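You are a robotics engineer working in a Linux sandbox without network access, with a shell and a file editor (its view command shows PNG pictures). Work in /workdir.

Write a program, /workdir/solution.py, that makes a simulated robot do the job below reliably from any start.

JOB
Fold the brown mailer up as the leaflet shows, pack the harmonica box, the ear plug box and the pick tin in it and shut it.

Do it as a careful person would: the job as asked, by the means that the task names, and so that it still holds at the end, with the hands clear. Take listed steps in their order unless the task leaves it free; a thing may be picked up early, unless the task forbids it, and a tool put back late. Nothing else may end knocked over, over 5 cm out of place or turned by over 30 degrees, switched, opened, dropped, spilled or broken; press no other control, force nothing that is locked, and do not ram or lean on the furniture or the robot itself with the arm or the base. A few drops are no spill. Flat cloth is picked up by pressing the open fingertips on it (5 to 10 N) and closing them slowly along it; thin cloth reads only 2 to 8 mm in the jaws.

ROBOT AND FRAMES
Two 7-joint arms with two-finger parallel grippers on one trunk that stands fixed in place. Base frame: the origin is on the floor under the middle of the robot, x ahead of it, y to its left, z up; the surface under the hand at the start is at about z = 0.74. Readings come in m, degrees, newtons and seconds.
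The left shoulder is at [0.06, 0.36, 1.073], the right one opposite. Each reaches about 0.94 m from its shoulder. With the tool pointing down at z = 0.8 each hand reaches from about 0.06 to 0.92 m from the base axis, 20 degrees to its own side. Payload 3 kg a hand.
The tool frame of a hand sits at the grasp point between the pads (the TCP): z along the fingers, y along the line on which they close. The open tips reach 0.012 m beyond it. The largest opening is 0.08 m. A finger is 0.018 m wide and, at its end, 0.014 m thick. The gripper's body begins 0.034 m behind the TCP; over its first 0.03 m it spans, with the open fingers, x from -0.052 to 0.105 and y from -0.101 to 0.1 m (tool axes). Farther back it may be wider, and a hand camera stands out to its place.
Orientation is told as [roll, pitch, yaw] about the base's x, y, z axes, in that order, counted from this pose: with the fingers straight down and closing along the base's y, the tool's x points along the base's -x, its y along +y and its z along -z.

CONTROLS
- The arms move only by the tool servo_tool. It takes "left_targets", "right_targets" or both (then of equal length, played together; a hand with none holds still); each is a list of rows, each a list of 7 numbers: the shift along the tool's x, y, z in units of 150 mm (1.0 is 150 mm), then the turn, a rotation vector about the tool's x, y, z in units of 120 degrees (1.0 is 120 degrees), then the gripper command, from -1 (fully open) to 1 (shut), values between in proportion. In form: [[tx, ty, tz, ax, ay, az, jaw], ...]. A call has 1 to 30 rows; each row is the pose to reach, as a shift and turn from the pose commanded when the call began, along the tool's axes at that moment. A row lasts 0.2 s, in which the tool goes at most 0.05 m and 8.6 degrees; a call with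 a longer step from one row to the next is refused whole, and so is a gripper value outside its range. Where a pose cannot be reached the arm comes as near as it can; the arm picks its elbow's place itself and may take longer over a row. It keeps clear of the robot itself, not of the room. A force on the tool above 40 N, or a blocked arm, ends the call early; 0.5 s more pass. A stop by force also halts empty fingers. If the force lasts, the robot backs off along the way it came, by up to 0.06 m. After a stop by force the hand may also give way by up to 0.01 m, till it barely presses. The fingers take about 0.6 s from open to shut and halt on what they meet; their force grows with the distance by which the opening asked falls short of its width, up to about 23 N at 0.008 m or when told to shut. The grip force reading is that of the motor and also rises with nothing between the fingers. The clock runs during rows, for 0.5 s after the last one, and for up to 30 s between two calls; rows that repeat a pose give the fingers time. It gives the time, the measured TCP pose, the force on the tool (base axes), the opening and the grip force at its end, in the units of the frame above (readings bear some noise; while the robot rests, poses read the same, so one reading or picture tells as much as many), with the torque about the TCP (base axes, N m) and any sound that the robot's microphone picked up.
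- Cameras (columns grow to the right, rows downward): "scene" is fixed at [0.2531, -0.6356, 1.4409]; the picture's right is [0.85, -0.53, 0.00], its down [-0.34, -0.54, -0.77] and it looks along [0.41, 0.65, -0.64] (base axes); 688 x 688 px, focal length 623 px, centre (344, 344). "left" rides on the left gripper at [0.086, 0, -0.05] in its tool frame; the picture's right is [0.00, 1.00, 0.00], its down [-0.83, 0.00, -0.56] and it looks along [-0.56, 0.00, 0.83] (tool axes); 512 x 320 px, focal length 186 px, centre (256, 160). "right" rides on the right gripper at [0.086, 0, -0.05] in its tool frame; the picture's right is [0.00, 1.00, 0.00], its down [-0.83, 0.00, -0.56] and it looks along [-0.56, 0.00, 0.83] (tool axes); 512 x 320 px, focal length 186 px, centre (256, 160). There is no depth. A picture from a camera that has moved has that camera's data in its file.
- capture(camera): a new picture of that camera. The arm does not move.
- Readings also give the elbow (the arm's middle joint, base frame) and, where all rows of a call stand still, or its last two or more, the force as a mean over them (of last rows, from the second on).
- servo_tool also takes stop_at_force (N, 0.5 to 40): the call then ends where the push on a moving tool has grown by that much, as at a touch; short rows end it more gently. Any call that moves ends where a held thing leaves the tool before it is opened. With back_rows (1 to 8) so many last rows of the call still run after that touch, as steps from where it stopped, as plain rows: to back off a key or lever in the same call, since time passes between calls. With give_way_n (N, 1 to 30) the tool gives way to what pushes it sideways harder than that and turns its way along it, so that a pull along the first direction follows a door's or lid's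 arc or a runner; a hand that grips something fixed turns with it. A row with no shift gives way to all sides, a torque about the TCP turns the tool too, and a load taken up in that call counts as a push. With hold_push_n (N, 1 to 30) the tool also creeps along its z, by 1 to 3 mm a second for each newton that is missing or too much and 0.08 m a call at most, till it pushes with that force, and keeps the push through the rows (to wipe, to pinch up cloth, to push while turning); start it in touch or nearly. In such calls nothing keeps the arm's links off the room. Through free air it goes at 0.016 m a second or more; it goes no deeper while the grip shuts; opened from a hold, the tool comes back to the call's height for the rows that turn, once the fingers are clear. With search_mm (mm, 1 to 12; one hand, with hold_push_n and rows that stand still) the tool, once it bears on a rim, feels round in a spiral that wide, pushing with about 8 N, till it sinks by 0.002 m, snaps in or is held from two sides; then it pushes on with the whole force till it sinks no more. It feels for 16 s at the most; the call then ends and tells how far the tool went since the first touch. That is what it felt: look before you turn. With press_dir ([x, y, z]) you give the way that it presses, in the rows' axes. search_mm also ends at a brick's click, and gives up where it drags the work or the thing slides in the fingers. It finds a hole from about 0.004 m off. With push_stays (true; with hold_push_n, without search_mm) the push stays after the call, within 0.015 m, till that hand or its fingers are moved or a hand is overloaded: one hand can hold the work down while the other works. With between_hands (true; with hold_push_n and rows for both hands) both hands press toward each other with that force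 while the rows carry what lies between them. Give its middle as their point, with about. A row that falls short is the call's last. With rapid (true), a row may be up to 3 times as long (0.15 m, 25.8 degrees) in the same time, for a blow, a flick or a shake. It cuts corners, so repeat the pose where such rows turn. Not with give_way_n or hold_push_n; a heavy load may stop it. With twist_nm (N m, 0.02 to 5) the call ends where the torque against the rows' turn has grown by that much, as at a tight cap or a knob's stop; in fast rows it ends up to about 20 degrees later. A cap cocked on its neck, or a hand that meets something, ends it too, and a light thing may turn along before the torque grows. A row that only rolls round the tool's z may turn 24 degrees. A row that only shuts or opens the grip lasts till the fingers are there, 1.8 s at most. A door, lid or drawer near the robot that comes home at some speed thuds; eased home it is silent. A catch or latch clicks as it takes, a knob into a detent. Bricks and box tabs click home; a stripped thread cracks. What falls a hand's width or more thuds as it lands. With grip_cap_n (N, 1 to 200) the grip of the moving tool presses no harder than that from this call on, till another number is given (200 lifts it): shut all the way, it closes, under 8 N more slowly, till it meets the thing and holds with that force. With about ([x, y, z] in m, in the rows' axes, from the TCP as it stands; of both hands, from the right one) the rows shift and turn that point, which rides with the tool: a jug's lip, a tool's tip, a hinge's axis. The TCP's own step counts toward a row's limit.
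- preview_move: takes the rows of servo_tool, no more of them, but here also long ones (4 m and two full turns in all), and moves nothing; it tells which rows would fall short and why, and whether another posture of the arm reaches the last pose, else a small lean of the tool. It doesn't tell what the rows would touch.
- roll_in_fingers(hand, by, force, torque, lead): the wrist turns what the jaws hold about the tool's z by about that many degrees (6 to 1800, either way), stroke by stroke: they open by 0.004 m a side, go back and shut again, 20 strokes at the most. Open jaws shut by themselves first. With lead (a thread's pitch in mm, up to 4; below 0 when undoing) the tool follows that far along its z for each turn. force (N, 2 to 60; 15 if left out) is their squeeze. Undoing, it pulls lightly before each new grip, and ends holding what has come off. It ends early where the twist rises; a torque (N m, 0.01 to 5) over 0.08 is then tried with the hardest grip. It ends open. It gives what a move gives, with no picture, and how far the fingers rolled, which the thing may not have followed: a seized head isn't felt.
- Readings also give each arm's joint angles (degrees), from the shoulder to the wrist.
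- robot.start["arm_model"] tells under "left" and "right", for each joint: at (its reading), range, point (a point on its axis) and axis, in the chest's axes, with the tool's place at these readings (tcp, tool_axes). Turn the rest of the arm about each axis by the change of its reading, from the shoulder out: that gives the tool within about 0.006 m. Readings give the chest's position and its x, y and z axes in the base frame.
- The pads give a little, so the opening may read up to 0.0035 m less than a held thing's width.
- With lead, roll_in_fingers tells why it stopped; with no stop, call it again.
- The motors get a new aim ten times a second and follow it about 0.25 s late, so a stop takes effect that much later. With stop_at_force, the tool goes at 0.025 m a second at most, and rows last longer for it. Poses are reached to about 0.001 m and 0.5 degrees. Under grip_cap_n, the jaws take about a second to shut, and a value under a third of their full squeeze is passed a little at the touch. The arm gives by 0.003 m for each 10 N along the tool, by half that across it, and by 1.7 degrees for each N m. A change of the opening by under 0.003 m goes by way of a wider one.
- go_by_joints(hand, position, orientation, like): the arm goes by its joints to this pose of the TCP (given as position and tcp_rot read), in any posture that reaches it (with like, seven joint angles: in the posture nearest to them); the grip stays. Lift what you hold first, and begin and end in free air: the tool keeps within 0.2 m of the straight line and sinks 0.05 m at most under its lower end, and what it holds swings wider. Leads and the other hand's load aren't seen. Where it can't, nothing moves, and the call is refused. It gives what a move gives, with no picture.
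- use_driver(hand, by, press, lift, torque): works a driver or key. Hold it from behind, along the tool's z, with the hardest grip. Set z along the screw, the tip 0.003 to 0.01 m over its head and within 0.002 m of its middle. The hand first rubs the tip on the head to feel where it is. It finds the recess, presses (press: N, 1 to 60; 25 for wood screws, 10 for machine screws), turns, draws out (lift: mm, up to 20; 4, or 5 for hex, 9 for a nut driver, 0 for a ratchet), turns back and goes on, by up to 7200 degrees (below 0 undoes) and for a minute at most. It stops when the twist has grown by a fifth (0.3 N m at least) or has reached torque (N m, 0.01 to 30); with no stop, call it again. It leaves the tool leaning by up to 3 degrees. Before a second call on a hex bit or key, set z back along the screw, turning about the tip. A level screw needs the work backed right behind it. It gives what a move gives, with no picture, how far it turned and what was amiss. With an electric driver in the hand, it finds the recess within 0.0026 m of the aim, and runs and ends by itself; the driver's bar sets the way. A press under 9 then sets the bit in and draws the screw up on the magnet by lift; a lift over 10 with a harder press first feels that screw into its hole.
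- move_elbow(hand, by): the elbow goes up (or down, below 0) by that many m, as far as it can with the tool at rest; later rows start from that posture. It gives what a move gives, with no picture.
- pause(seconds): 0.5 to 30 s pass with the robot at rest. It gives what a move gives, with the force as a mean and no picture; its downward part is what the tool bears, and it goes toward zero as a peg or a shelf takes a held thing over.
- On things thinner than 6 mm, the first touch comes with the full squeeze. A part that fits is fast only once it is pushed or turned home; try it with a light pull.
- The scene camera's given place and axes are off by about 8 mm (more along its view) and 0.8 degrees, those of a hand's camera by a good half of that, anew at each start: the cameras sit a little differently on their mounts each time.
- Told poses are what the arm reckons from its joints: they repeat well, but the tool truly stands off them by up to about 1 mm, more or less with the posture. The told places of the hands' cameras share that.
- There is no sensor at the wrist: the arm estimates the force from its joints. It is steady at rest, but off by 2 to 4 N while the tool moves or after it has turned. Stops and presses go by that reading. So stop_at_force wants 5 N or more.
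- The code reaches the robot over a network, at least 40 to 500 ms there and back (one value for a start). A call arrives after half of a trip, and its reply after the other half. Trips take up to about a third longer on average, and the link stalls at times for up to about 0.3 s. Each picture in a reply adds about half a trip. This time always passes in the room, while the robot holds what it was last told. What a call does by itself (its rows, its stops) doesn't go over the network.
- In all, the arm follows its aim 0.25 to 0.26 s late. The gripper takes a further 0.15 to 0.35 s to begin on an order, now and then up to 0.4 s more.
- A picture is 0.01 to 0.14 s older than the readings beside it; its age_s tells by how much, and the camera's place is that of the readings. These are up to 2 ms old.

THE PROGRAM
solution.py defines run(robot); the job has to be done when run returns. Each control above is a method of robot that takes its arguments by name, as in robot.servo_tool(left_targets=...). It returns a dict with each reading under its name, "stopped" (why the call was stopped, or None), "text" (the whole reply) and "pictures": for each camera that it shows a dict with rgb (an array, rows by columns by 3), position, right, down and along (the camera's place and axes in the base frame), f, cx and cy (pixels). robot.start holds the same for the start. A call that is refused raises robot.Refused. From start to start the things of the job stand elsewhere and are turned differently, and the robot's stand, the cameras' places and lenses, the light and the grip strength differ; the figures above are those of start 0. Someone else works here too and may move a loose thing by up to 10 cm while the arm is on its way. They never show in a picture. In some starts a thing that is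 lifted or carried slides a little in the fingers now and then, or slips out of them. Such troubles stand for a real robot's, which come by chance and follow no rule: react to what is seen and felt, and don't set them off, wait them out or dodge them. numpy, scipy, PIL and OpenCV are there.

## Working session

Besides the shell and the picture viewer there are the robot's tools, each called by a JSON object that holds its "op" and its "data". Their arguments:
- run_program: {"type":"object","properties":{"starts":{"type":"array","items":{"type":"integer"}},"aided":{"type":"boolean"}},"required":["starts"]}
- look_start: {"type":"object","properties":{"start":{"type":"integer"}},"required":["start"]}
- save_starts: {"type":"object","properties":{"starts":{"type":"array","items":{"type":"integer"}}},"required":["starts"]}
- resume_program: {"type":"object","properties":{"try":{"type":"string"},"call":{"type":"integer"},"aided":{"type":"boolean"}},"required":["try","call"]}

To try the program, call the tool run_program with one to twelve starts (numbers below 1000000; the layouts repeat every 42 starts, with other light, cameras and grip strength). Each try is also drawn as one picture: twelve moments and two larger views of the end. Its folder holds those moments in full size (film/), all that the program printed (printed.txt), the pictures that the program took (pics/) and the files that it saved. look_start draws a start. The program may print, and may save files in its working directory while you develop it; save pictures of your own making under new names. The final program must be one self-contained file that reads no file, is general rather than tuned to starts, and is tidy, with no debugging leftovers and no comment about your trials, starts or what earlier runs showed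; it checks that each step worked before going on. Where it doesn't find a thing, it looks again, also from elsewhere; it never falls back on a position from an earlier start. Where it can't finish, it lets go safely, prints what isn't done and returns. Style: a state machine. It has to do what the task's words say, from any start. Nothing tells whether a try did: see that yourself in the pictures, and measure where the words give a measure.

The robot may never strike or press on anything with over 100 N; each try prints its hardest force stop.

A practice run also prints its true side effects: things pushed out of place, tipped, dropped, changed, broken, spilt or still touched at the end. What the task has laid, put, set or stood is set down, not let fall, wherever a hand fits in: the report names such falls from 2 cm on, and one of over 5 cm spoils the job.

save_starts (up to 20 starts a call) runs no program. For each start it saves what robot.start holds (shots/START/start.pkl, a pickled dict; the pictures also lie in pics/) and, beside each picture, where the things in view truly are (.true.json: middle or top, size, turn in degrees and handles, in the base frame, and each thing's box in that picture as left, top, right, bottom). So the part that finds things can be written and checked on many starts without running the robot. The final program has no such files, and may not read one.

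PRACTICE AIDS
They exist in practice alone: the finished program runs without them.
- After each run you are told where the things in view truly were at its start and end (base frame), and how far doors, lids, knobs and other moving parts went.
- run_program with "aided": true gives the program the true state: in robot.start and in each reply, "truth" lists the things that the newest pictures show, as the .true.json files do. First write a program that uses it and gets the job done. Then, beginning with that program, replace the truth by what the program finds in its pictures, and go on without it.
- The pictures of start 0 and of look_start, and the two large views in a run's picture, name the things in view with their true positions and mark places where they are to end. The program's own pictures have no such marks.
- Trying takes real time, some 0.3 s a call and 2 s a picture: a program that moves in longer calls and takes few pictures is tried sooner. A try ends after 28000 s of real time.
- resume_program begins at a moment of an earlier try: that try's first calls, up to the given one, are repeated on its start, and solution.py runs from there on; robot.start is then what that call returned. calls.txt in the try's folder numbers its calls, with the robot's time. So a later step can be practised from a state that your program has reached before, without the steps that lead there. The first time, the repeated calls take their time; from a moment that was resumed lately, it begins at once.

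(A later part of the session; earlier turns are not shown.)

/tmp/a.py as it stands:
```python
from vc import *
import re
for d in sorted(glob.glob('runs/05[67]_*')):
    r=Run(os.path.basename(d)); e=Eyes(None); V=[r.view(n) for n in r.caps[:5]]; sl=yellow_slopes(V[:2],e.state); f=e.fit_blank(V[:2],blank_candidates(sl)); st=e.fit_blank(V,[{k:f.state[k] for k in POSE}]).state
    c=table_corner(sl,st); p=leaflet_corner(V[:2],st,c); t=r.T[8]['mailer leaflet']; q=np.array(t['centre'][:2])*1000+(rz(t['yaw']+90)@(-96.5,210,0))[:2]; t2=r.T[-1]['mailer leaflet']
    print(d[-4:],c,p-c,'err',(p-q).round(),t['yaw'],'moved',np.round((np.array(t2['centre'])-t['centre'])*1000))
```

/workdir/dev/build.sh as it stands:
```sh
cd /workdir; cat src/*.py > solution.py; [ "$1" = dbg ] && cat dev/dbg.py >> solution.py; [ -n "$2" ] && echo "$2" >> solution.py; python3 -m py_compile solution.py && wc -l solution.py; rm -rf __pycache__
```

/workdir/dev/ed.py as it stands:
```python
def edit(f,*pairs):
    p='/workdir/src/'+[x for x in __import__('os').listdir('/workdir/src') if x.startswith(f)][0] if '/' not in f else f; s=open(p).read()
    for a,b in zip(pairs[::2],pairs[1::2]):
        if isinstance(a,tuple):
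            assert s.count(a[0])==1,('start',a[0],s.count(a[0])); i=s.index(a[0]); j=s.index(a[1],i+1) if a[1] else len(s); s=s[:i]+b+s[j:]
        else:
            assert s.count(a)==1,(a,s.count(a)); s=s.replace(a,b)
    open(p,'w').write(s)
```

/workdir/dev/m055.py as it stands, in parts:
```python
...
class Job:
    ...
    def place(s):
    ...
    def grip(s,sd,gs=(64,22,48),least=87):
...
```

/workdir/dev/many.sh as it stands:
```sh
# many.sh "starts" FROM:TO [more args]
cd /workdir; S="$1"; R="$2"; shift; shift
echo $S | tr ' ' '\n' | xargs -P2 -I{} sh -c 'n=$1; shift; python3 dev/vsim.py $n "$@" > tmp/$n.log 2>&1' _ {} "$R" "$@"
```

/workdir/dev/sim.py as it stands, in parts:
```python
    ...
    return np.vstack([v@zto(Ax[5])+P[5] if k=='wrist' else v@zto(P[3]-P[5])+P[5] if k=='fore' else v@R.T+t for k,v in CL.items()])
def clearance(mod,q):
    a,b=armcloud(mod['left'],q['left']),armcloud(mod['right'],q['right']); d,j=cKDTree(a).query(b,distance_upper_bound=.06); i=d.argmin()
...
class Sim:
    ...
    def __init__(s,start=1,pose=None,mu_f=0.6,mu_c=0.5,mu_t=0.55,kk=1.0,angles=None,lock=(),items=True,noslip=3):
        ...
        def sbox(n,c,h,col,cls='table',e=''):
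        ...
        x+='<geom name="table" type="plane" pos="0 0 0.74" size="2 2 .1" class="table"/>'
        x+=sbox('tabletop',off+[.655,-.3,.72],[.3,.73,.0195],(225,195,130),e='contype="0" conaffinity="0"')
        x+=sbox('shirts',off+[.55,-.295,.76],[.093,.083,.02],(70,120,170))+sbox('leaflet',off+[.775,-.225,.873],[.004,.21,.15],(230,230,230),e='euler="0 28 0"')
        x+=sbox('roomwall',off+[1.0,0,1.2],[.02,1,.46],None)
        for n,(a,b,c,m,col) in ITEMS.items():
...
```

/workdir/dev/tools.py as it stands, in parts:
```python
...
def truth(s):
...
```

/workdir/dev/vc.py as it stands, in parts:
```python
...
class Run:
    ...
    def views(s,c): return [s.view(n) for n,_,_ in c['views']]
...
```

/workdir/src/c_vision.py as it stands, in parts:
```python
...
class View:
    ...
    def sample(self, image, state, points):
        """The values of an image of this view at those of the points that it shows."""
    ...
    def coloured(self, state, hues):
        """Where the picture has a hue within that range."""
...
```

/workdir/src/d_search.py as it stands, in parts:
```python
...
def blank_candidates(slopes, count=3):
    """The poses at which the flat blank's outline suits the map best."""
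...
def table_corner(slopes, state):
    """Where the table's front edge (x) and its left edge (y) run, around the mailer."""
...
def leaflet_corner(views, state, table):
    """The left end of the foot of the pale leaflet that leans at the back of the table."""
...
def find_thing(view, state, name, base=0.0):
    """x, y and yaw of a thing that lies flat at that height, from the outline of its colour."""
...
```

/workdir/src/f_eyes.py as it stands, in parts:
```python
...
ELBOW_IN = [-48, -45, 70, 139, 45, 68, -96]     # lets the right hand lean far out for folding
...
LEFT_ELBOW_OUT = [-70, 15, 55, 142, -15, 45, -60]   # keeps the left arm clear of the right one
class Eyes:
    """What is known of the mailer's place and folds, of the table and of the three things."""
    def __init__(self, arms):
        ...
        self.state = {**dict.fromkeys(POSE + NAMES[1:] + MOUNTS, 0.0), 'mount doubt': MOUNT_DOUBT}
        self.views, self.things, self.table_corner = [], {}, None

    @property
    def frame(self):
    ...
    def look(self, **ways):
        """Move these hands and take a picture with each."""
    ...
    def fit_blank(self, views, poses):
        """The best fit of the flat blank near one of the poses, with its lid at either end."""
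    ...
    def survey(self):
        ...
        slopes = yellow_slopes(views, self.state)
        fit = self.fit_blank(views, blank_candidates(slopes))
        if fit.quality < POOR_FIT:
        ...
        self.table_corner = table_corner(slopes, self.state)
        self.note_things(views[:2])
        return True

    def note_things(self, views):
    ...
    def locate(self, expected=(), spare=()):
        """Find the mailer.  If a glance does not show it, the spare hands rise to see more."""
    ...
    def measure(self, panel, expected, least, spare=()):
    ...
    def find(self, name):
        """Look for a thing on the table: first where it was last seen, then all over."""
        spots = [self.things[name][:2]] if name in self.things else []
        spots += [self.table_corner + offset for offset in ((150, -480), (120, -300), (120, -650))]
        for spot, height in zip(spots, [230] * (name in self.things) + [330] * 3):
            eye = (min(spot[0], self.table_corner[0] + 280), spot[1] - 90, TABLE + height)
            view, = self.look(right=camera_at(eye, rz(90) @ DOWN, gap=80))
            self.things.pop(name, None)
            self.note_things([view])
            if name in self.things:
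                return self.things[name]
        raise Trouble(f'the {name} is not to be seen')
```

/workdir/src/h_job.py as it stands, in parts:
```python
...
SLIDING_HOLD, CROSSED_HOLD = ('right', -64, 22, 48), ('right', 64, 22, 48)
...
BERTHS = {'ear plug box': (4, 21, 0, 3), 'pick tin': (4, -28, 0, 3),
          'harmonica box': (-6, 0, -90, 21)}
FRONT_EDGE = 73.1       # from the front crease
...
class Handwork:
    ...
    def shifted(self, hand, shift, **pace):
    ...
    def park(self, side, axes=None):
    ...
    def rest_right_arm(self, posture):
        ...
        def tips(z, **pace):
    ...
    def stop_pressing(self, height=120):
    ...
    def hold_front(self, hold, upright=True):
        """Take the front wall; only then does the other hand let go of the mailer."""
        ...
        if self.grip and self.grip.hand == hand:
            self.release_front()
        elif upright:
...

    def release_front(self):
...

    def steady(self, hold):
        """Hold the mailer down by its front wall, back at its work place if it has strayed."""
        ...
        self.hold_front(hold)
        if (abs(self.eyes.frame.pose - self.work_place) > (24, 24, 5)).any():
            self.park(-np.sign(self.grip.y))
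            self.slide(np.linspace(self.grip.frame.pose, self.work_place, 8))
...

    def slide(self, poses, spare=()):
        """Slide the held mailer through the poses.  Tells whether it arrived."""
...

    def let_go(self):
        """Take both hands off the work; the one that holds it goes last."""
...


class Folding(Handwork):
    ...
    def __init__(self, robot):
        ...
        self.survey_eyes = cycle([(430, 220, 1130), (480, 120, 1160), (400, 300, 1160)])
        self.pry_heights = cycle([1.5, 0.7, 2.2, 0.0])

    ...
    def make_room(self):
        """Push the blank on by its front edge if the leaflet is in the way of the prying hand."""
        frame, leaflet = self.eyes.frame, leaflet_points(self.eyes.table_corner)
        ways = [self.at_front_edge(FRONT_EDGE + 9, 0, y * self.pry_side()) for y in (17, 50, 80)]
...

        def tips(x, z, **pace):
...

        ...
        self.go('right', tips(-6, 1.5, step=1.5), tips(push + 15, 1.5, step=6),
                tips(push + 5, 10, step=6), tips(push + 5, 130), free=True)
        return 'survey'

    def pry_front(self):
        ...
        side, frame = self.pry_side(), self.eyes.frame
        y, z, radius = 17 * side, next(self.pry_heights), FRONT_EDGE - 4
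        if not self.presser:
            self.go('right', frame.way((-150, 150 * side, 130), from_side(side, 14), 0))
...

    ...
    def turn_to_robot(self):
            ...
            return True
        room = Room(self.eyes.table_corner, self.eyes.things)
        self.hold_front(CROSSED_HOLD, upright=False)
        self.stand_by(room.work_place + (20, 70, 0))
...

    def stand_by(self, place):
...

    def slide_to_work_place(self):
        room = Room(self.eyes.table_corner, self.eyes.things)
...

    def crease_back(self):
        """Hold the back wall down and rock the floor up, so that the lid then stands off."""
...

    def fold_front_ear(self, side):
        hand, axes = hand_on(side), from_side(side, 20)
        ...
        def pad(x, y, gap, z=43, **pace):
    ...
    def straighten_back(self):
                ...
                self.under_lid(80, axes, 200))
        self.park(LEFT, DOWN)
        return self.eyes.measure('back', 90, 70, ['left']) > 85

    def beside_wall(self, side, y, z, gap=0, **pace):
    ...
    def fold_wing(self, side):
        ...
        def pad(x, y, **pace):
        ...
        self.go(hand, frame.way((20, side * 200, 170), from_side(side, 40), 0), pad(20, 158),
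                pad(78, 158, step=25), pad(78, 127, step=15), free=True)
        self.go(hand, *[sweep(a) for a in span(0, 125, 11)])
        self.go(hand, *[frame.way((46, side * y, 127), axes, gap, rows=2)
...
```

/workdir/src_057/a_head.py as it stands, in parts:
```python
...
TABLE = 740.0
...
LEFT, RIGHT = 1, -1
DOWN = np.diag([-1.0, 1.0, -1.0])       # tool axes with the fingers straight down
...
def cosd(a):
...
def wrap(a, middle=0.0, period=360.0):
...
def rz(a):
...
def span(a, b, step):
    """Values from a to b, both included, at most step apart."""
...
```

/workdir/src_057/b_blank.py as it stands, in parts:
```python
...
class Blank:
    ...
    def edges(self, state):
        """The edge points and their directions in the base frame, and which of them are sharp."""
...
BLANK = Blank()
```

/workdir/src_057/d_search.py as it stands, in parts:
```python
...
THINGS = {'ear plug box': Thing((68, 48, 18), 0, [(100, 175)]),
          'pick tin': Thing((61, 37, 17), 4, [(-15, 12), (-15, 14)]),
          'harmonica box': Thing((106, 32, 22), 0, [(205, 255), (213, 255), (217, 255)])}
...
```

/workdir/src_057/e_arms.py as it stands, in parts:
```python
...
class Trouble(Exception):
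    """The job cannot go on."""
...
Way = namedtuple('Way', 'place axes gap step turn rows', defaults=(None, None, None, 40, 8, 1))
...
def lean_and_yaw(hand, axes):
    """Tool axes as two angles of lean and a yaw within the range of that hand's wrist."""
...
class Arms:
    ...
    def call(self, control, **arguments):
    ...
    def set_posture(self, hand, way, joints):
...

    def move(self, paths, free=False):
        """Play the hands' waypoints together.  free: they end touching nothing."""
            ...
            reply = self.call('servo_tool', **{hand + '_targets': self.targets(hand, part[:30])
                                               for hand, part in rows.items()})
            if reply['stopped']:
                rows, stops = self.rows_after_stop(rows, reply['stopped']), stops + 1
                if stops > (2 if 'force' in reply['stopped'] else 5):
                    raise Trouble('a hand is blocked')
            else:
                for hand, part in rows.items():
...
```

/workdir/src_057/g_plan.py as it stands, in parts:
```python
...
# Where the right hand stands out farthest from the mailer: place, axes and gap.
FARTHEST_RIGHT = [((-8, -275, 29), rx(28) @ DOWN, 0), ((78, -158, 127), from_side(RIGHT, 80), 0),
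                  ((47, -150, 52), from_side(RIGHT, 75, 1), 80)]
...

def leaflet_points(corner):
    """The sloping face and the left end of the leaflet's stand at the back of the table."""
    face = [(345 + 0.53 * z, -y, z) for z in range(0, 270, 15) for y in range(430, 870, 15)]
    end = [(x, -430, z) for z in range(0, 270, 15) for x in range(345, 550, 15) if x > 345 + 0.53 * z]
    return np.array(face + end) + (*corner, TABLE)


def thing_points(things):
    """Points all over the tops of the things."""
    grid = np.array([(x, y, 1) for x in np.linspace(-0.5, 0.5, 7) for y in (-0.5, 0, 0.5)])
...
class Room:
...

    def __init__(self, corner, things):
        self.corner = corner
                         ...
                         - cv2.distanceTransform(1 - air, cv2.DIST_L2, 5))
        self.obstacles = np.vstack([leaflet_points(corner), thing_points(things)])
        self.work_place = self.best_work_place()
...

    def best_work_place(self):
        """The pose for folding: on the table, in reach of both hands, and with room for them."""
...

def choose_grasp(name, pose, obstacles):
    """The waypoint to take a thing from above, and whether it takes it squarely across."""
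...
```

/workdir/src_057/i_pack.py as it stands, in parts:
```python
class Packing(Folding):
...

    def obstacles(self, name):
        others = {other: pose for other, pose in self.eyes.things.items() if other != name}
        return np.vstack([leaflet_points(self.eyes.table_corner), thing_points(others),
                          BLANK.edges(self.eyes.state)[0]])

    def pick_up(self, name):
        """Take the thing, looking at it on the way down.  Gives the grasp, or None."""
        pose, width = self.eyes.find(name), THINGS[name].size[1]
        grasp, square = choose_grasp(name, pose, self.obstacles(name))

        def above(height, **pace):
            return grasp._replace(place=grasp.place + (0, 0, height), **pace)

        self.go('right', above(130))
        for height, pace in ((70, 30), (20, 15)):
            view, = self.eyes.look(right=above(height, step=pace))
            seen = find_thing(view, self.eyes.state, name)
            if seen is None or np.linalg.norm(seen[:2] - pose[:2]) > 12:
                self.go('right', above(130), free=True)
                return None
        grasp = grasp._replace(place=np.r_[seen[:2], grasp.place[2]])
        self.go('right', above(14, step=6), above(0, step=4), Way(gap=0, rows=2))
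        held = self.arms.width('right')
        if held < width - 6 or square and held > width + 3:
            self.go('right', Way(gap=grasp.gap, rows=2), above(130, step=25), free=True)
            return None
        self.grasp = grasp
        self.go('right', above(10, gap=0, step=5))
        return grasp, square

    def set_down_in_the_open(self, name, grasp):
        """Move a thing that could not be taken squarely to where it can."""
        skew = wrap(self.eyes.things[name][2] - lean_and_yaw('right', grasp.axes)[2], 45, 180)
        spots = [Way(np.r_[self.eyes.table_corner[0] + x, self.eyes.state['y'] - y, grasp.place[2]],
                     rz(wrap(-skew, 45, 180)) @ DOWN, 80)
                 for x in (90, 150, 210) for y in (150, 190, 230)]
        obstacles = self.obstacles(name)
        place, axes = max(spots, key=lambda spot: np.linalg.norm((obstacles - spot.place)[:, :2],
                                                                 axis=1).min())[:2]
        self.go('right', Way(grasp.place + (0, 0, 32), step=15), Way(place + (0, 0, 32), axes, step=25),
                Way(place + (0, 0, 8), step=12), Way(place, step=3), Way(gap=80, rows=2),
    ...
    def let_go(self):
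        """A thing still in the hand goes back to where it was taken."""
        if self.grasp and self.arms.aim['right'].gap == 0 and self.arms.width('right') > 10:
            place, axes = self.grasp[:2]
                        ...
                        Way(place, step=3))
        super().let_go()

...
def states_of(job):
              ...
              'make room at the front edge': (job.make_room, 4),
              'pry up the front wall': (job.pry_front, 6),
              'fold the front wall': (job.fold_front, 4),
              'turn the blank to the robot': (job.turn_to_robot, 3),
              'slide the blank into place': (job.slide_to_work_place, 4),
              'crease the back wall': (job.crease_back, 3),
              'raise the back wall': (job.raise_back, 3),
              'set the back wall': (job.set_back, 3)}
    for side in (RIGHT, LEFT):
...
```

```bash
cd /workdir; sed -i "s/t=r.T\[8\]\['mailer leaflet'\]/t=next((T['mailer leaflet'] for T in r.T if 'mailer leaflet' in T),dict(centre=[0,0,0],yaw=0))/; s/t2=r.T\[-1\]\['mailer leaflet'\]/t2=r.T[-1].get('mailer leaflet',t)/" /tmp/a.py; dev/py /tmp/a.py 2>&1 | cut -c1-200 | tail -50
```

```text
rt45 [396. 536.] [ 356. -454.] err [962. 178.] 0 moved [0 0 0]
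rt47 [300. 524.] [ 340. -514.] err [-4.  0.] -93.0 moved [0. 0. 0.]
rt48 [300. 328.] [ 356. -422.] err [2. 6.] -91.0 moved [0. 0. 0.]
rt51 [444. 420.] [ 360. -430.] err [2. 5.] -90.0 moved [0. 0. 0.]
rt68 [352. 376.] [ 328. -438.] err [2. 3.] -87.0 moved [0. 0. 0.]
rt73 [248. 436.] [ 352. -450.] err [-2.  1.] -90.0 moved [0. 0. 0.]
t104 [352. 376.] [ 340. -442.] err [2. 1.] -90.0 moved [0. 0. 0.]
t106 [444. 432.] [ 352. -454.] err [0. 2.] -92.0 moved [0. 0. 0.]
t107 [400. 332.] [ 352. -442.] err [-0.  5.] -90.0 moved [0. 0. 0.]
t114 [292. 384.] [ 352. -438.] err [-2.  1.] -89.0 moved [0. 0. 0.]
t115 [252. 424.] [ 348. -438.] err [-2.  1.] -90.0 moved [0. 0. 0.]
t116 [248. 376.] [ 332. -450.] err [2. 3.] -88.0 moved [0. 0. 0.]
rt85 [348. 424.] [ 352. -438.] err [-2.  1.] -90.0 moved [0. 0. 0.]
rt87 [400. 520.] [ 348. -442.] err [0. 4.] -90.0 moved [0. 0. 0.]
rt89 [292. 536.] [ 348. -526.] err [0. 2.] -92.0 moved [0. 0. 0.]
rt90 [292. 336.] [ 360. -438.] err [-2. -2.] -91.0 moved [0. 0. 0.]
rt93 [448. 428.] [ 356. -438.] err [2. 5.] -90.0 moved [0. 0. 0.]
rt98 [300. 388.] [ 348. -442.] err [-1.  2.] -89.0 moved [0. 0. 0.]
```

```bash
cd /workdir; cat > /tmp/e.py <<'E'
from ed import edit
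edit('e_',
('    def move(self, paths, free=False):','            else:\n                for hand, part'),'''    def move(self, paths, free=False, insist=True):
        """Play the hands' waypoints together, and tell whether they got to the end.

        free: they end touching nothing.  insist: they are taken up again after a stop.
        """
        rows, stops = self.cut_into_rows(paths), 0
        while any(rows.values()):
            reply = self.call('servo_tool', **{hand + '_targets': self.targets(hand, part[:30])
                                               for hand, part in rows.items()})
            if reply['stopped']:
                rows, stops = self.rows_after_stop(rows, reply['stopped']), stops + 1
                if not insist:
                    return False
                if stops > (2 if 'force' in reply['stopped'] else 5):
                    raise Trouble('a hand is blocked')
''',
'''rows.items()}

    def go(self, hand, *ways, free=False):
        self.move({hand: ways}, free)
''','''rows.items()}
        return True

    def go(self, hand, *ways, **manner):
        return self.move({hand: ways}, **manner)
''')
edit('f_',
"        self.views, self.things, self.table_corner = [], {}, None\n","        self.views, self.things = [], {}\n        self.table_corner = self.leaflet = None\n",
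"self.fit_blank(views, blank_candidates(slopes))","self.fit_blank(views, blank_candidates(slopes) + [self.state])",
"        self.note_things(views[:2])\n","        self.leaflet = leaflet_corner(views[:2], self.state, self.table_corner)\n        self.note_things(views[:2])\n",
('        """Look for a thing on the table',None),'''        """Look for a thing on the table: first where it was last seen, then all over."""
        eyes = [(*(self.table_corner + offset), TABLE + 330)
                for offset in ((150, -620), (120, -400), (120, -780), (260, -480))]
        if name in self.things:
            x, y, _ = self.things.pop(name)
            eyes.insert(0, (min(x, self.table_corner[0] + 280), y - 90, TABLE + 230))
        for eye in eyes:
            self.note_things(self.look(right=camera_at(eye, rz(90) @ DOWN, gap=80)))
            if name in self.things:
                break
        return self.things.get(name)


''')
edit('g_',
"((78, -158, 127)","((92, -158, 127)",
("def leaflet_points(corner):","def thing_points"),'''def leaflet_points(corner):
    """The sloping face and the left end of the leaflet's stand."""
    heights = range(0, 270, 15)
    face = [(LEAFLET_SLOPE * z, -y, z) for z in heights for y in range(0, 420, 15)]
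    end = [(x, 0, z) for z in heights for x in range(0, 200, 15) if x > LEAFLET_SLOPE * z]
    return np.array(face + end) + (*corner, TABLE)


''',
("    def __init__(self, corner, things):","        air = "),'''    def __init__(self, eyes):
        self.corner = eyes.table_corner
        self.obstacles = np.vstack([leaflet_points(eyes.leaflet), thing_points(eyes.things)])
        self.points = self.obstacles[self.obstacles[:, 2] < TABLE + 25, :2] @ (1, 1j)
''',
("        self.obstacles = np.vstack([leaflet_points(corner)","    def clearance"),"\n",
("    def best_work_place(self):","        reach = "),'''    def work_place(self, lid_flat):
        """The pose for folding: on the table, in reach of both hands, and with room for them.

        Behind a lid that lies flat, the left hand needs room to the wall of the room.
        """
        farthest = min(self.corner[0] + 188, 620) if lid_flat else 620
        nearest = min(max(475, self.corner[0] + 100), farthest)
        poses = np.array([(x, y, 0) for x in span(nearest, farthest, 8)
                          for y in self.corner[1] - np.arange(110, 210, 8)])
''',
("def choose_grasp(",None),'''def grasps_of(name, pose):
    """Ways to take a thing from above, the best first, and whether they take it squarely across."""
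    length, width, height = THINGS[name].size
    return [(Frame(*pose[:2], yaw).way((0, 0, height - 10), DOWN, min(gap, 80)), skew == 0)
            for skew, gap in ((0, width + 24), (0, width + 12), (90, length + 14), (22, 80), (-22, 80))
            for yaw in wrap(pose[2] + skew, 45, 180) + np.array([0, 180]) if gap < 83 and yaw < 200]


def choose_grasp(name, pose, obstacles):
    return max(grasps_of(name, pose), key=lambda grasp: min(hand_clearance(grasp[0], obstacles), 5))


def open_spot(name, pose, grasp, corner, obstacles):
    """Where to set down a thing that is held askew, so that it can then be taken squarely."""
    skew = lean_and_yaw('right', grasp.axes)[2] - pose[2]
    low = obstacles[obstacles[:, 2] < TABLE + 80, :2]

    def merit(spot):
        x, y, yaw = spot
        hands = [Way(np.r_[x, y, grasp.place[2]], rz(yaw) @ DOWN, 80),
                 grasps_of(name, (x, y, yaw - skew))[0][0]]
        room = min(30, np.linalg.norm(low - (x, y), axis=1).min() - THINGS[name].size[0] / 2,
                   *(hand_clearance(hand, obstacles) for hand in hands))
        return room - np.linalg.norm(pose[:2] - (x, y)) / 50

    x, y, yaw = max([(*(corner + (x, -y)), yaw) for x in range(80, 260, 35)
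                     for y in range(340, 590, 30) for yaw in (0, 45, 90, 135)], key=merit)
    return Way(np.r_[x, y, grasp.place[2]], rz(yaw) @ DOWN)


''')
edit('h_',
"cycle([1.5, 0.7, 2.2, 0.0])","cycle([1.1, 0.5, 1.7, 0.0])",
"next(self.pry_heights), FRONT_EDGE - 4\n","next(self.pry_heights), FRONT_EDGE - 4.5\n",
"leaflet_points(self.eyes.table_corner)","leaflet_points(self.eyes.leaflet)",
"tips(push + 5, 130), free=True)\n","tips(push + 5, 130), free=True)\n        self.eyes.state.update(zip('xy', frame.to_base((push + 15, 0, 0))))\n",
'''        if (abs(self.eyes.frame.pose - self.work_place) > (24, 24, 5)).any():
''','''        if self.has_strayed():
''',
"    def steady(self, hold):",'''    def has_strayed(self):
        return (abs(self.eyes.frame.pose - self.work_place) > (24, 24, 5)).any()

    def steady(self, hold):''',
("        room = Room(self.eyes.table_corner, self.eyes.things)\n        self.hold_front(CROSSED","        self.release_front()"),'''        room = Room(self.eyes)
        goal = room.work_place(lid_flat=False)
        self.hold_front(CROSSED_HOLD, upright=False)
        self.stand_by(goal + (20, 70, 0))
        self.slide(room.path(self.grip.frame.pose, goal + (15, -10, 45), self.grip.y))
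''',
("    def slide_to_work_place(self):","    def crease_back"),'''    def slide_blank(self):
        room = Room(self.eyes)
        self.work_place = room.work_place(lid_flat=True)
        self.hold_front(SLIDING_HOLD, upright=False)
        self.stand_by(self.work_place)
        return self.slide(room.path(self.grip.frame.pose, self.work_place, self.grip.y), ['left'])

''',
"    def fold_front_ear(self, side):",'''    def slide_on(self):
        """With its lid up, the mailer can go back as far as the left hand needs it to."""
        room = Room(self.eyes)
        self.work_place = room.work_place(lid_flat=False)
        if self.has_strayed():
            self.stop_pressing()
            self.park(RIGHT)
            self.hold_front(SLIDING_HOLD, upright=False)
            self.slide(room.path(self.grip.frame.pose, self.work_place, self.grip.y), ['left'])
            self.release_front()
            self.park(RIGHT)
        return not self.has_strayed()

    def fold_front_ear(self, side):''',
'''        self.park(LEFT, DOWN)
        return self.eyes.measure('back', 90, 70''','''        self.park(LEFT, DOWN)
        self.arms.set_posture('left', self.arms.aim['left'], LEFT_ELBOW_OUT)
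        return self.eyes.measure('back', 90, 70''',
"pad(78, 158, step=25), pad(78, 127, step=15), free=True)\n        self.go(hand, *[sweep","pad(92, 158, step=25), pad(92, 127, step=15), free=True)\n        self.go(hand, pad(78, 127, step=7), *[sweep")
edit('i_',
("    def obstacles(self, name):","    def let_go"),'''    def obstacles(self, name):
        others = {other: pose for other, pose in self.eyes.things.items() if other != name}
        return np.vstack([leaflet_points(self.eyes.leaflet), thing_points(others),
                          BLANK.edges(self.eyes.state)[0]])

    def has_thing(self):
        return self.arms.aim['right'].gap == 0 and self.arms.width('right') > 12

    def pick_up(self, name, grasp):
        """Take the thing, making sure on the way down that it has not been moved."""
        def above(height, **pace):
            return grasp._replace(place=grasp.place + (0, 0, height), **pace)

        self.go('right', above(130))
        for height, pace in ((70, 30), (20, 15)):
            view, = self.eyes.look(right=above(height, step=pace))
            seen = find_thing(view, self.eyes.state, name)
            if seen is None or np.linalg.norm(seen[:2] - grasp.place[:2]) > 12:
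                break
            grasp = grasp._replace(place=np.r_[seen[:2], grasp.place[2]])
        else:
            if self.go('right', above(14, step=6), above(0, step=4), insist=False):
                self.go('right', Way(gap=0, rows=2))
            if self.has_thing():
                self.grasp = grasp
                return True
            self.go('right', Way(gap=grasp.gap, rows=2))
        self.go('right', above(130, step=25), free=True)
        return False

    def set_down(self, place, axes, lift):
        """Carry the held thing to a place on the table, turn it there and let go."""
        up = (0, 0, lift)
        self.go('right', Way(np.r_[self.arms.aim['right'].place[:2], place[2] + lift], step=8),
                Way(place + up, step=25), Way(axes=axes))
        if self.has_thing():
            self.go('right', Way(place + (0, 0, 8), step=12), Way(place, step=3), insist=False)
        self.go('right', Way(gap=80, rows=2), Way(place + (0, 0, 130)), free=True)

    def lay_in_box(self, name):
        """Carry the held thing over the box, see how it sits in the fingers, and set it down."""
        x, y, yaw, base = BERTHS[name]
        height, axes = THINGS[name].size[2], rz(yaw) @ DOWN
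        self.go('right', self.shifted('right', (0, 0, 10), step=5), self.shifted('right', (0, 0, 105)),
                self.eyes.frame.way((x, y, 115), axes, step=30), free=True)
        self.eyes.locate(spare=['left'])
        if not self.has_thing():
            return
        frame, (tcp, tool) = self.eyes.frame, self.arms.pose('right')
        seen = find_thing(self.eyes.views[1], self.eyes.state, name, tcp[2] - TABLE - 2 - height)
        if seen is not None:
            x, y = (x, y) - np.clip((seen[:2] - tcp[:2]) @ tool[:2, 0], -15, 15) * axes[:2, 0]
        lowest = max(base + height - 9, 42 if yaw else 32)      # the hand's body clears the walls
        self.go('right', frame.way((x, y, 95), axes, step=15), frame.way((x, y, lowest), axes, step=8),
                insist=False)
        self.go('right', Way(gap=min(self.arms.width('right') + 9, 80), rows=3),
                frame.way((x, y, 70), axes, step=10), frame.way((x, y, 110), axes))

    def lies_in_box(self, name):
        """Whether about as much of the thing's colour shows in the box as its top would cover."""
        frame, state, (*_, yaw, base) = self.eyes.frame, self.eyes.state, BERTHS[name]
        (length, width, height), _, hues = THINGS[name]
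        view, = self.eyes.look(right=frame.way((15, -15, 150), rz(yaw) @ DOWN, 80))
        inside = np.array([(x, y, base + height) for x in range(-46, 47) for y in range(-80, 81)])
        area = view.sample(view.coloured(state, hues[0]), state, frame.to_base(inside)).sum()
        return 0.3 < area / (length * width) < 1.6

    def pack(self, name):
        pose = self.eyes.find(name)
        if pose is None or (abs((pose - self.eyes.frame.pose) @ self.eyes.frame.turn)[:2] < (46, 80)).all():
            return self.lies_in_box(name)
        obstacles = self.obstacles(name)
        grasp, square = choose_grasp(name, pose, obstacles)
        if not self.pick_up(name, grasp):
            return False
        if square and self.arms.width('right') < THINGS[name].size[1] + 3:
            self.lay_in_box(name)
            return self.lies_in_box(name)
        spot = open_spot(name, pose, self.grasp, self.eyes.table_corner, obstacles)
        self.set_down(*spot[:2], lift=32)
        self.eyes.things[name] = np.r_[spot.place[:2], 0]
        return False

''',
("        if self.grasp and self.arms.aim","        super().let_go()"),'''        if self.grasp and self.has_thing():
            with suppress(Trouble):
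                self.set_down(*self.grasp[:2], lift=105)
''',
"(job.pry_front, 6)","(job.pry_front, 8)",
"job.slide_to_work_place","job.slide_blank",
"(job.set_back, 3)}","(job.set_back, 3),\n              'slide the mailer into place': (job.slide_on, 3)}")
E
dev/py /tmp/e.py; grep -n "table_corner, self.eyes.things\|best_work" src/*.py dev/*.py | head; python3 - <<'E'
import re
p='/workdir/dev/sim.py'; s=open(p).read()
s=s.replace("x+=sbox('roomwall',off+[1.0,0,1.2],[.02,1,.46],None)","x+=sbox('roomwall',off+[.92,0,1.2],[.02,1,.46],None)+sbox('lever',off+[.864,.633,1.021],[.036,.073,.012],None)")
s=s.replace("off+[.655,-.3,.72],[.3,.73,.0195]","off+[.627,-.3,.72],[.275,.73,.0195]")
open(p,'w').write(s)
E
time sh dev/many.sh "31 32" :; python3 dev/sumlog.py 31 32 | cut -c1-400
```

```text
31 right~J6LOW:33@9.3 right~UNREACH:9@11.1 LT~l.body:27@15.17 RT~r.body:17@16.22 l.body~lever:94@19.7 | STOP@24.3 STOP@26.1 FW=85 BW=89 LID=91 TF=88
32 NEAR-wrist/pilot:-14@2.8 LT~l.body:31@15.18 RT~r.body:24@16.21 right~J6LOW:11@21.5 base~ear:3@26.2 ear~harmonica:2@26.2 | STOP@26.1 FW=85 BW=89 LID=91 TF=88
real	2m6.419s
user	4m1.390s
sys	0m0.320s
```

```bash
cd /workdir; cat > /tmp/e.py <<'E'
from ed import edit
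edit('h_',
'''            self.park(RIGHT)
            self.hold_front(SLIDING_HOLD, upright=False)
''','''            self.hold_front(SLIDING_HOLD)
''',
"frame.way((140, 250, 220), from_side(LEFT, 22))","frame.way((100, 160, 235), from_side(LEFT, 22)),\n                frame.way((60, 250, 220), from_side(LEFT, 22))")
E
dev/py /tmp/e.py; sh dev/many.sh "31 32" 9:; python3 dev/sumlog.py 31 32 | cut -c1-400; sed -n '/-- 9 /,/-- 11 /p;/-- 21/,/-- 24/p' tmp/31.log | cut -c1-150
```

```text
31 right~J6LOW:23@15.5 right~UNREACH:7@11.1 LT~l.body:33@15.18 RT~r.body:24@16.21 leaflet~r.pilot:15@17.3 base~pick:2@22.9 | STOP@26.1 FW=85 BW=89 LID=91 TF=88
32 LT~l.body:30@15.17 RT~r.body:20@16.21 right~J6LOW:11@21.5 | STOP@26.1 FW=85 BW=89 LID=91 TF=88
-- 9 slide the mailer into place #0
  9.1 #1 t=153 l80 R58 FW=60 BW=95 LBE=-40 RBE=-40 | 421 255 5 0
  9.2 #2 t=153 l80 R80 
  loc #4 q=0.59 v2 0.4s moved -0 -0 0 err 0.0 -0.6 0.1
  meas FW=59 true 60
  9.3 #5 t=156 l80 R50  right~J6LOW:7
  9.4 #6 t=157 l80 R3 FW=87 BW=90 | 422 252 6 0 right~J6LOW:7
  9.5 #7 t=163 l80 R3  | 490 292 -0 0 right~J6LOW:4 LID~r.body:1
  loc #9 q=0.60 v2 0.2s moved -0 -2 -0 err 0.0 0.3 0.0
  9.6 #10 t=165 l80 R50 FW=67 | 493 292 1 0
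  9.7 #11 t=166 l80 R80 
-- 10 fold the right front ear #11
  10.1 #12 t=167 L80 r80 
  loc #14 q=0.60 v2 0.3s moved 2 -1 1 err -0.5 -0.2 0.0
  meas FW=66 true 67
  10.2 #15 t=169 L50 r80 
  10.3 #16 t=171 L3 r80 FW=87 | 492 295 1 0
  10.4 #17 t=171 L3[-0 -0 15] r80 
  loc #19 q=0.61 v2 0.2s moved -0 2 -0 err -0.4 -0.8 -0.1
  10.5 #20 t=173 l3[-0 -0 15] R-2 
  10.6 #21 t=177 l2[0 -0 13] R-2 FW=89 BW=67 RFE=146 RW=-4 | 493 295 1 3 RFE~r.rootm:3 RFE~r.tipm:3 RW~r.body:1 RFE~r.tipp:2
  10.7 #22 t=178 l3[0 -1 12] r-2  RFE~r.tipp:1 RW~r.body:1
  10.8 #23 t=180 l3[0 -1 11] R-2 FW=87 BW=81 LBE=-38 RFE=86 RW=-1 | 492 294 1 0 RFE~r.tipp:1 RW~r.body:1
  loc #25 q=0.53 v2 0.2s moved 0 0 -0 err -0.3 -0.0 -0.1
  meas RFE=87 true 86
-- 11 fold the right back ear #25
-- 21 pack the ear plug box #153
  21.1 #154 t=395 l50 R80 
  thing ear plug box 289 -165 75 true 288 -165 749 75 0
  21.2 #156 t=395 l50 R72 
  21.3 #157 t=396 l50 R72 
  thing ear plug box 288 -165 75 true 288 -165 749 75 0
  21.4 #159 t=397 l50 R72  right~J6LOW:10
  thing ear plug box 288 -165 75 true 288 -165 749 75 0
  21.5 #161 t=399 l50 R72  right~J6LOW:15
  21.6 #162 t=400 l50 R47  right~J6LOW:15
  21.7 #163 t=404 l50 R47  right~J6LOW:13
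  loc #165 q=0.52 v2 0.3s moved -1 -0 0 err -1.0 0.4 -0.2
  thing ear plug box 460 205 84 true 459 206 856 85 1
  21.8 #166 t=406 l50 R47 
  21.9 #167 t=408 l50 R56  | 480 199 85 0 LBE~r.rootp:1
  21.10 #168 t=409 l50 R80 
-- 22 pack the pick tin #169
  22.1 #170 t=411 l50 R80 
  thing pick tin 515 -90 128 true 514 -90 748 -52 0
  22.2 #172 t=412 l50 R61 
  22.3 #173 t=413 l50 R61 
  thing pick tin 515 -90 128 true 514 -90 748 -52 0
  22.4 #175 t=414 l50 R61 
  thing pick tin 515 -91 128 true 514 -90 748 -52 0
  22.5 #177 t=415 l50 R61 
  22.6 #178 t=417 l50 R36 
  22.7 #179 t=420 l50 R36 
  loc #181 q=0.52 v2 0.3s moved 1 0 0 err -0.3 0.5 -0.1
  thing pick tin 508 201 84 true 508 202 856 -95 1
  22.8 #182 t=422 l50 R36 
  22.9 #183 t=424 l50 R45  base~pick:2
  22.10 #184 t=425 l50 R80 
-- 23 pack the harmonica box #185
  23.1 #186 t=427 l50 R80 
  thing harmonica box 410 -127 52 true 409 -128 751 -128 0
  23.2 #188 t=428 l50 R56 
  23.3 #189 t=429 l50 R56 
  thing harmonica box 410 -128 52 true 409 -128 751 -128 0
  23.4 #191 t=430 l50 R56 
  thing harmonica box 409 -128 52 true 409 -128 751 -128 0
  23.5 #193 t=431 l50 R56 
  23.6 #194 t=432 l50 R32 
  23.7 #195 t=436 l50 R32 
  loc #197 q=0.41 v2 1.1s moved 1 -1 0 err 0.6 -0.2 -0.1
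  thing harmonica box 479 194 175 true 479 194 854 175 0
  23.8 #198 t=438 l50 R32 
  23.9 #199 t=440 l50 R41 
  23.10 #200 t=441 l50 R80 
-- 24 bring the lid over #201
```

```bash
cd /workdir; cat > /tmp/e.py <<'E'
from ed import edit
edit('a_',"        [(-44, -44, -290)","        [(-22, -88, -140), (22, 0, -108)],          # handle on the last link\n        [(-44, -44, -290)")
edit('g_',"((92, -158, 127)","((86, -158, 127)")
edit('h_',
'''            self.release_front()
            self.park(RIGHT)
''','''            self.release_front()
            self.rest_right_arm(ELBOW_IN)
            self.park(RIGHT)
''',
'''        frame = self.eyes.frame

        def pad(x, y, **pace):''','''        frame, back, lid = self.eyes.frame, self.eyes.state['back'], self.eyes.state['lid']
        behind = 81 + np.clip(73.1 * cosd(back) + 54 * cosd(back + lid), 0, 17)

        def pad(x, y, **pace):''',
"pad(92, 158, step=25), pad(92, 127, step=15)","pad(behind, 158, step=25), pad(behind, 127, step=15)")
E
dev/py /tmp/e.py; sh dev/many.sh "31 3 5 20" :; python3 dev/sumlog.py 31 3 5 20 | cut -c1-500; sed -n '/-- 22/,/-- 23/p' tmp/3.log | cut -c1-150; grep -h "  survey" tmp/5.log tmp/20.log
```

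```text
31 right~J6LOW:15@21.5 left~J6LOW:3@8.3 LT~l.body:31@15.18 RT~r.body:21@16.21 leaflet~r.pilot:22@17.3 | STOP@26.1 FW=85 BW=89 LID=91 TF=88
3 NEAR-fore/l7:0@2.20 l.fore~r.l7:229@2.8 NEAR-fore/fore:0@2.15 NEAR-fore/wrist:0@2.37 l.fore~r.pilot:104@2.71 NEAR-fore/pilot:-1@2.72 | STOP@2.6 STOP@2.7 STOP@2.9 STOP@2.10 AGAIN pry up the front wall False STOP@2.13 STOP@2.14 STOP@2.16 STOP@2.19 AGAIN pry up the front wall False STOP@2.22 STOP@2.24 STOP@2.27 AGAIN pry up the front wall False STOP@2.30 STOP@2.32 STOP@2.35 AGAIN pry up the front wall False STOP@2.38 STOP@2.40 STOP@2.43 AGAIN pry up the front wall False STOP@2.46 STOP@2.48 STOP@2
5 LT~l.body:27@15.17 RT~r.body:21@16.21 | AGAIN make room at the front edge survey AGAIN pack the pick tin False STOP@26.1 FW=85 BW=89 LID=91 TF=88
20 left~J6LOW:6@2.3 right~J6LOW:5@7.3 LT~l.body:28@15.17 RT~r.body:17@16.22 | AGAIN make room at the front edge survey STOP@26.1 FW=85 BW=89 LID=91 TF=88
  survey 601.0 226.1 110.0 true 601.0 226.0 110.0 corner [304. 536.] {'e': '364 -1 67', 'p': '568 7 112', 'h': '469 12 160'}
  survey 561.9 334.1 110.1 true 561.8 334.0 110.0 corner [300. 532.] {'e': '364 -2 67', 'p': '568 7 112', 'h': '469 12 160'}
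  survey 641.9 135.1 139.9 true 642.0 135.0 140.0 corner [348. 380.] {'e': '399 -67 120', 'p': '619 -84 177', 'h': '508 -141 170'}
  survey 569.3 196.4 139.9 true 569.2 196.3 139.9 corner [348. 384.] {'e': '399 -67 121', 'p': '619 -84 177', 'h': '508 -142 170'}
```

```bash
cd /workdir; cat > /tmp/e.py <<'E'
from ed import edit
edit('f_',"LEFT_ELBOW_OUT =","LEFT_ELBOW_UP = [-10, -5, 10, 142, 3, 45, -60]\nLEFT_ELBOW_OUT =")
edit('h_',"lookout, LEFT_ELBOW_OUT","lookout, LEFT_ELBOW_UP")
E
dev/py /tmp/e.py; grep "survey\|^  9\.\|^  5\." tmp/31.log | cut -c1-150; sed -n '/-- 17/,/-- 18/p' tmp/31.log | cut -c1-170; grep -h " | " tmp/31.log | sed -n 1,200p | awk -F'|' '{split($1,a," "); split($2,b," "); printf "%s:%s,%s,%s ", a[1], b[1],b[2],b[3]}'; echo; sed -n '/-- 22/,/-- 23/p' tmp/5.log | cut -c1-150 | grep "thing\|--"
```

```text
-- 0 survey #0
  survey 488.3 137.1 113.1 true 488.0 137.0 113.0 corner [252. 428.] {'e': '288 -164 76', 'p': '514 -88 129', 'h': '410 -127 52'}
  5.1 #46 t=71 l50 R50 
  5.2 #47 t=73 l50 R3 
  5.3 #48 t=73 L50 r3 
  5.4 #49 t=75 l50 r3  | 505 267 45 0
  5.5 #50 t=81 l50 R3  | 440 255 0 0 right~J6LOW:5
  9.1 #83 t=152 l80 R58 
  9.2 #84 t=153 l80 R80 
  9.3 #87 t=155 l80 R50  right~J6LOW:7
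  9.4 #88 t=157 l80 R3 FW=87 BW=90 | 421 253 5 0 right~J6LOW:7 RW~r.body:0
  9.5 #89 t=162 l80 R3  | 490 277 -0 1 right~J6LOW:4 RW~r.body:1
  9.6 #92 t=164 l80 R50 FW=67 | 492 277 1 0
  9.7 #93 t=167 l80 R50 
  9.8 #94 t=169 l80 r50 
  9.9 #95 t=170 l80 R80 
-- 17 fold the right wing #194
  17.1 #195 t=332 L3[-0 -1 11] r30 FW=87 | 491 276 1 0
  17.2 #196 t=333 L3[0 -1 10] r30 
  loc #198 q=0.57 v2 0.2s moved 0 0 0 err -0.3 0.5 0.1
  17.3 #199 t=338 l3[0 -1 9] R-2  | 491 277 1 0 leaflet~r.pilot:22
  17.4 #200 t=341 l3[-0 -0 8] R80 RW=123 | 491 278 1 0 RW~r.tipp:2 LW~l.body:1 LID~l.body:2
  17.5 #201 t=343 l3[0 0 8] R17 BW=87 LID=2 RW=157 RW~r.tipp:2 LID~r.tipm:2
  17.6 #202 t=344 l3[-0 0 8] r17  LID~r.tipm:1 RW~r.tipp:1
  17.7 #203 t=347 l3[0 -1 8] R80 RW=93 | 491 277 1 0 LID~r.tipm:1 RW~r.tipp:1
  loc #205 q=0.64 v2 0.2s moved -0 0 -0 err -0.3 0.1 0.0
  meas RW=94 true 93
-- 18 fold the left wing #205
0.1:488,137,113 2.5:487,137,113 2.7:486,138,113 3.1:486,138,112 3.4:486,137,112 4.6:505,268,45 5.4:505,267,45 5.5:440,255,0 6.2:439,255,0 6.3:468,254,0 6.4:468,255,0 6.5:449,255,0 6.6:451,255,-0 6.8:440,256,0 7.1:440,256,-0 7.2:439,256,-0 7.3:438,255,-0 7.5:438,254,-1 7.6:434,255,0 7.7:433,255,0 7.8:432,255,1 8.1:434,254,1 8.3:423,255,5 8.5:421,255,5 9.4:421,253,5 9.5:490,277,-0 9.6:492,277,1 10.3:492,280,1 10.6:492,280,1 10.8:492,279,1 11.1:492,280,1 11.3:492,281,1 12.3:491,281,1 12.8:492,281,0 12.10:492,281,1 13.1:491,281,1 13.3:492,279,0 13.5:491,280,1 15.5:491,273,2 15.6:491,270,2 15.7:492,279,0 15.8:491,280,1 15.10:492,281,0 15.11:492,280,0 15.12:492,281,1 15.14:492,277,1 15.15:492,277,0 15.16:492,276,0 15.17:492,275,0 15.18:491,277,1 15.19:492,277,1 16.1:491,277,1 16.5:491,277,1 16.6:491,277,1 16.9:491,283,0 16.10:491,288,1 16.11:491,280,1 16.12:491,277,1 16.13:491,276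,1 16.14:492,277,0 16.15:491,277,0 16.16:491,276,1 16.18:491,276,0 16.19:490,277,0 16.22:491,276,1 16.23:492,276,0 17.1:491,276,1 17.3:491,277,1 17.4:491,278,1 17.7:491,277,1 18.3:491,278,1 18.4:491,277,0 18.5:491,278,0 18.7:491,277,0 18.10:491,276,0 18.11:490,277,0 19.1:491,277,0 19.4:490,277,0 20.1:480,200,85 20.2:480,199,85 21.9:479,199,85 24.2:479,198,85 24.4:479,197,85 24.7:479,198,85 24.9:479,197,85 25.1:479,197,85 25.2:479,197,84 26.1:479,197,84 26.2:478,196,84 26.3:478,197,84 26.4:478,198,84 26.5:479,200,85 26.6:479,199,84 
-- 22 pack the pick tin #268
  thing pick tin 569 6 112 true 568 6 748 112 0
  thing pick tin 568 5 112 true 568 6 748 112 0
  thing pick tin 567 5 112 true 568 6 748 112 0
-- 22 pack the pick tin #280
  thing pick tin 557 -48 90 true 556 -48 748 90 0
  thing pick tin 557 -49 90 true 556 -48 748 90 0
  thing pick tin 557 -49 90 true 556 -48 748 90 0
  thing pick tin 507 200 85 true 507 202 856 85 1
-- 23 pack the harmonica box #296
```

```bash
cd /workdir; cat > /tmp/e.py <<'E'
from ed import edit
edit('g_',"(shortfall(for_hand, 25) + 10 * shortfall(for_hand, 3))","(2 * shortfall(for_hand, 25) + 10 * shortfall(for_hand, 12))")
E
dev/py /tmp/e.py; cat > dev/places.py <<'E'
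from vc import *
for k in range(40):
    T=tools.truth(k); sh=T.get('folded blue baby shirt')
    off=np.array(sh['centre'][:2])-[.545,-.295] if sh else np.array({8:(-.05,0),16:(-.05,.05),18:(-.05,.05),25:(.1,.05),33:(0,.1),38:(-.05,0)}[k])
    if 'brown mailer' not in T: continue
    e=Eyes(None); e.table_corner=off*1000+(350,430); t=T.get('mailer leaflet'); e.leaflet=np.array(t['centre'][:2])*1000+(rz(t['yaw']+90)@(-96.5,210,0))[:2] if t else e.table_corner+(350,-440)
    e.things={n:np.r_[np.array(T[n]['centre'][:2])*1000,T[n]['yaw']] for n in THINGS if n in T}; R=Room(e); a,b=R.work_place(True),R.work_place(False)
    sq=[n[0] for n,p in e.things.items() if not choose_grasp(n,p,np.vstack([leaflet_points(e.leaflet),thing_points({m:q for m,q in e.things.items() if m!=n})]))[1]]
    print(k,e.table_corner.round(),a[:2].round(),b[:2].round(),'blank',R.clearance(a).round(),R.clearance(b).round(),'hand',[round(hand_clearance(Frame(*b).way(*r),R.obstacles)) for r in FARTHEST_RIGHT],sq,len(e.things))
E
dev/py dev/places.py
```

```text
0 [400. 430.] [500. 288.] [500. 288.] blank 60.0 60.0 hand [12, 63, 36] [] 3
1 [350. 430.] [475. 264.] [475. 264.] blank 59.0 59.0 hand [13, 20, 24] [] 3
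2 [350. 430.] [506. 312.] [513. 312.] blank 58.0 58.0 hand [24, 52, 47] ['p'] 3
3 [400. 530.] [500. 348.] [500. 348.] blank 58.0 58.0 hand [2, 62, 45] ['p'] 3
4 [350. 380.] [506. 254.] [506. 254.] blank 58.0 58.0 hand [27, 26, 27] [] 3
5 [300. 530.] [488. 340.] [490. 340.] blank 58.0 58.0 hand [11, 31, 27] ['p'] 3
6 [300. 330.] [488. 164.] [490. 164.] blank 76.0 74.0 hand [33, 31, 30] ['p'] 3
7 [400. 380.] [537. 246.] [538. 246.] blank 58.0 58.0 hand [14, 46, 41] ['p'] 3
8 [300. 430.] [488. 304.] [490. 304.] blank 58.0 58.0 hand [26, 38, 43] [] 3
9 [450. 430.] [558. 224.] [558. 224.] blank 53.0 53.0 hand [9, 62, 29] [] 3
10 [350. 430.] [522. 272.] [521. 272.] blank 63.0 63.0 hand [25, 29, 26] [] 3
11 [300. 430.] [488. 288.] [490. 288.] blank 58.0 58.0 hand [26, 36, 35] ['p'] 3
12 [400. 380.] [537. 270.] [538. 270.] blank 58.0 58.0 hand [26, 63, 35] [] 3
13 [300. 480.] [475. 354.] [475. 354.] blank 58.0 58.0 hand [13, 40, 41] [] 3
14 [300. 380.] [488. 214.] [490. 214.] blank 58.0 58.0 hand [4, 25, 25] [] 3
15 [400. 380.] [573. 206.] [568. 214.] blank 42.0 50.0 hand [14, 36, 21] ['p'] 3
16 [300. 480.] [482. 354.] [475. 354.] blank 58.0 58.0 hand [26, 40, 41] ['p'] 3
17 [400. 530.] [500. 348.] [500. 348.] blank 58.0 58.0 hand [12, 57, 30] ['p'] 3
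18 [300. 480.] [488. 338.] [490. 338.] blank 58.0 58.0 hand [22, 26, 34] [] 3
19 [300. 430.] [475. 312.] [475. 312.] blank 58.0 58.0 hand [19, 46, 46] [] 3
20 [350. 380.] [499. 198.] [498. 198.] blank 39.0 39.0 hand [13, 21, 20] [] 3
21 [400. 480.] [500. 346.] [500. 346.] blank 55.0 55.0 hand [11, 72, 33] ['p'] 3
22 [450. 430.] [550. 296.] [550. 296.] blank 60.0 60.0 hand [23, 27, 27] [] 3
23 [400. 330.] [522. 212.] [522. 212.] blank 59.0 59.0 hand [24, 70, 52] [] 3
24 [350. 430.] [522. 288.] [521. 288.] blank 58.0 58.0 hand [22, 40, 32] ['p'] 3
25 [450. 480.] [589. 290.] [589. 290.] blank 23.0 23.0 hand [16, 27, 22] [] 3
26 [350. 380.] [499. 254.] [498. 254.] blank 58.0 58.0 hand [22, 40, 46] [] 3
27 [400. 430.] [537. 304.] [538. 304.] blank 62.0 62.0 hand [25, 36, 28] [] 3
28 [400. 380.] [515. 238.] [515. 238.] blank 58.0 58.0 hand [15, 82, 33] [] 3
29 [350. 430.] [499. 256.] [498. 256.] blank 46.0 46.0 hand [20, 27, 30] ['p'] 3
30 [300. 380.] [488. 238.] [498. 214.] blank 61.0 38.0 hand [17, 17, 22] [] 3
31 [250. 430.] [438. 320.] [490. 320.] blank 58.0 58.0 hand [5, 21, 37] [] 3
32 [250. 380.] [438. 254.] [475. 262.] blank 58.0 58.0 hand [17, 24, 28] [] 3
33 [350. 530.] [499. 348.] [498. 348.] blank 61.0 62.0 hand [27, 19, 22] [] 3
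34 [300. 480.] [475. 314.] [475. 314.] blank 62.0 62.0 hand [18, 29, 33] [] 1
35 [350. 380.] [538. 246.] [536. 246.] blank 58.0 58.0 hand [23, 31, 27] ['p'] 3
36 [400. 380.] [544. 214.] [545. 214.] blank 46.0 47.0 hand [22, 41, 40] [] 3
37 [400. 380.] [529. 254.] [530. 254.] blank 58.0 58.0 hand [24, 69, 40] [] 3
38 [300. 430.] [475. 304.] [475. 304.] blank 58.0 58.0 hand [15, 40, 39] [] 3
39 [350. 530.] [475. 324.] [475. 324.] blank 60.0 60.0 hand [9, 27, 32] [] 3
```

```bash
cd /workdir; sh dev/many.sh "3 25 31 12" :; python3 dev/sumlog.py 3 25 31 12 | cut -c1-400; sh dev/build.sh dbg
```

```text
3 LT~l.body:28@15.18 RT~r.body:17@16.22 base~ear:2@25.3 | STOP@26.1 FW=85 BW=90 LID=91 TF=88
25 LT~l.body:28@15.17 RT~r.body:17@16.21 right~UNREACH:97@22.5 | STOP@26.1 FW=85 BW=89 LID=91 TF=88
31 right~J6LOW:15@21.5 LT~l.body:31@15.18 RT~r.body:23@16.21 | STOP@26.1 FW=85 BW=89 LID=91 TF=88
12 LT~l.body:29@15.17 RT~r.body:18@16.22 | STOP@26.1 FW=85 BW=89 LID=91 TF=88
1740 solution.py
```

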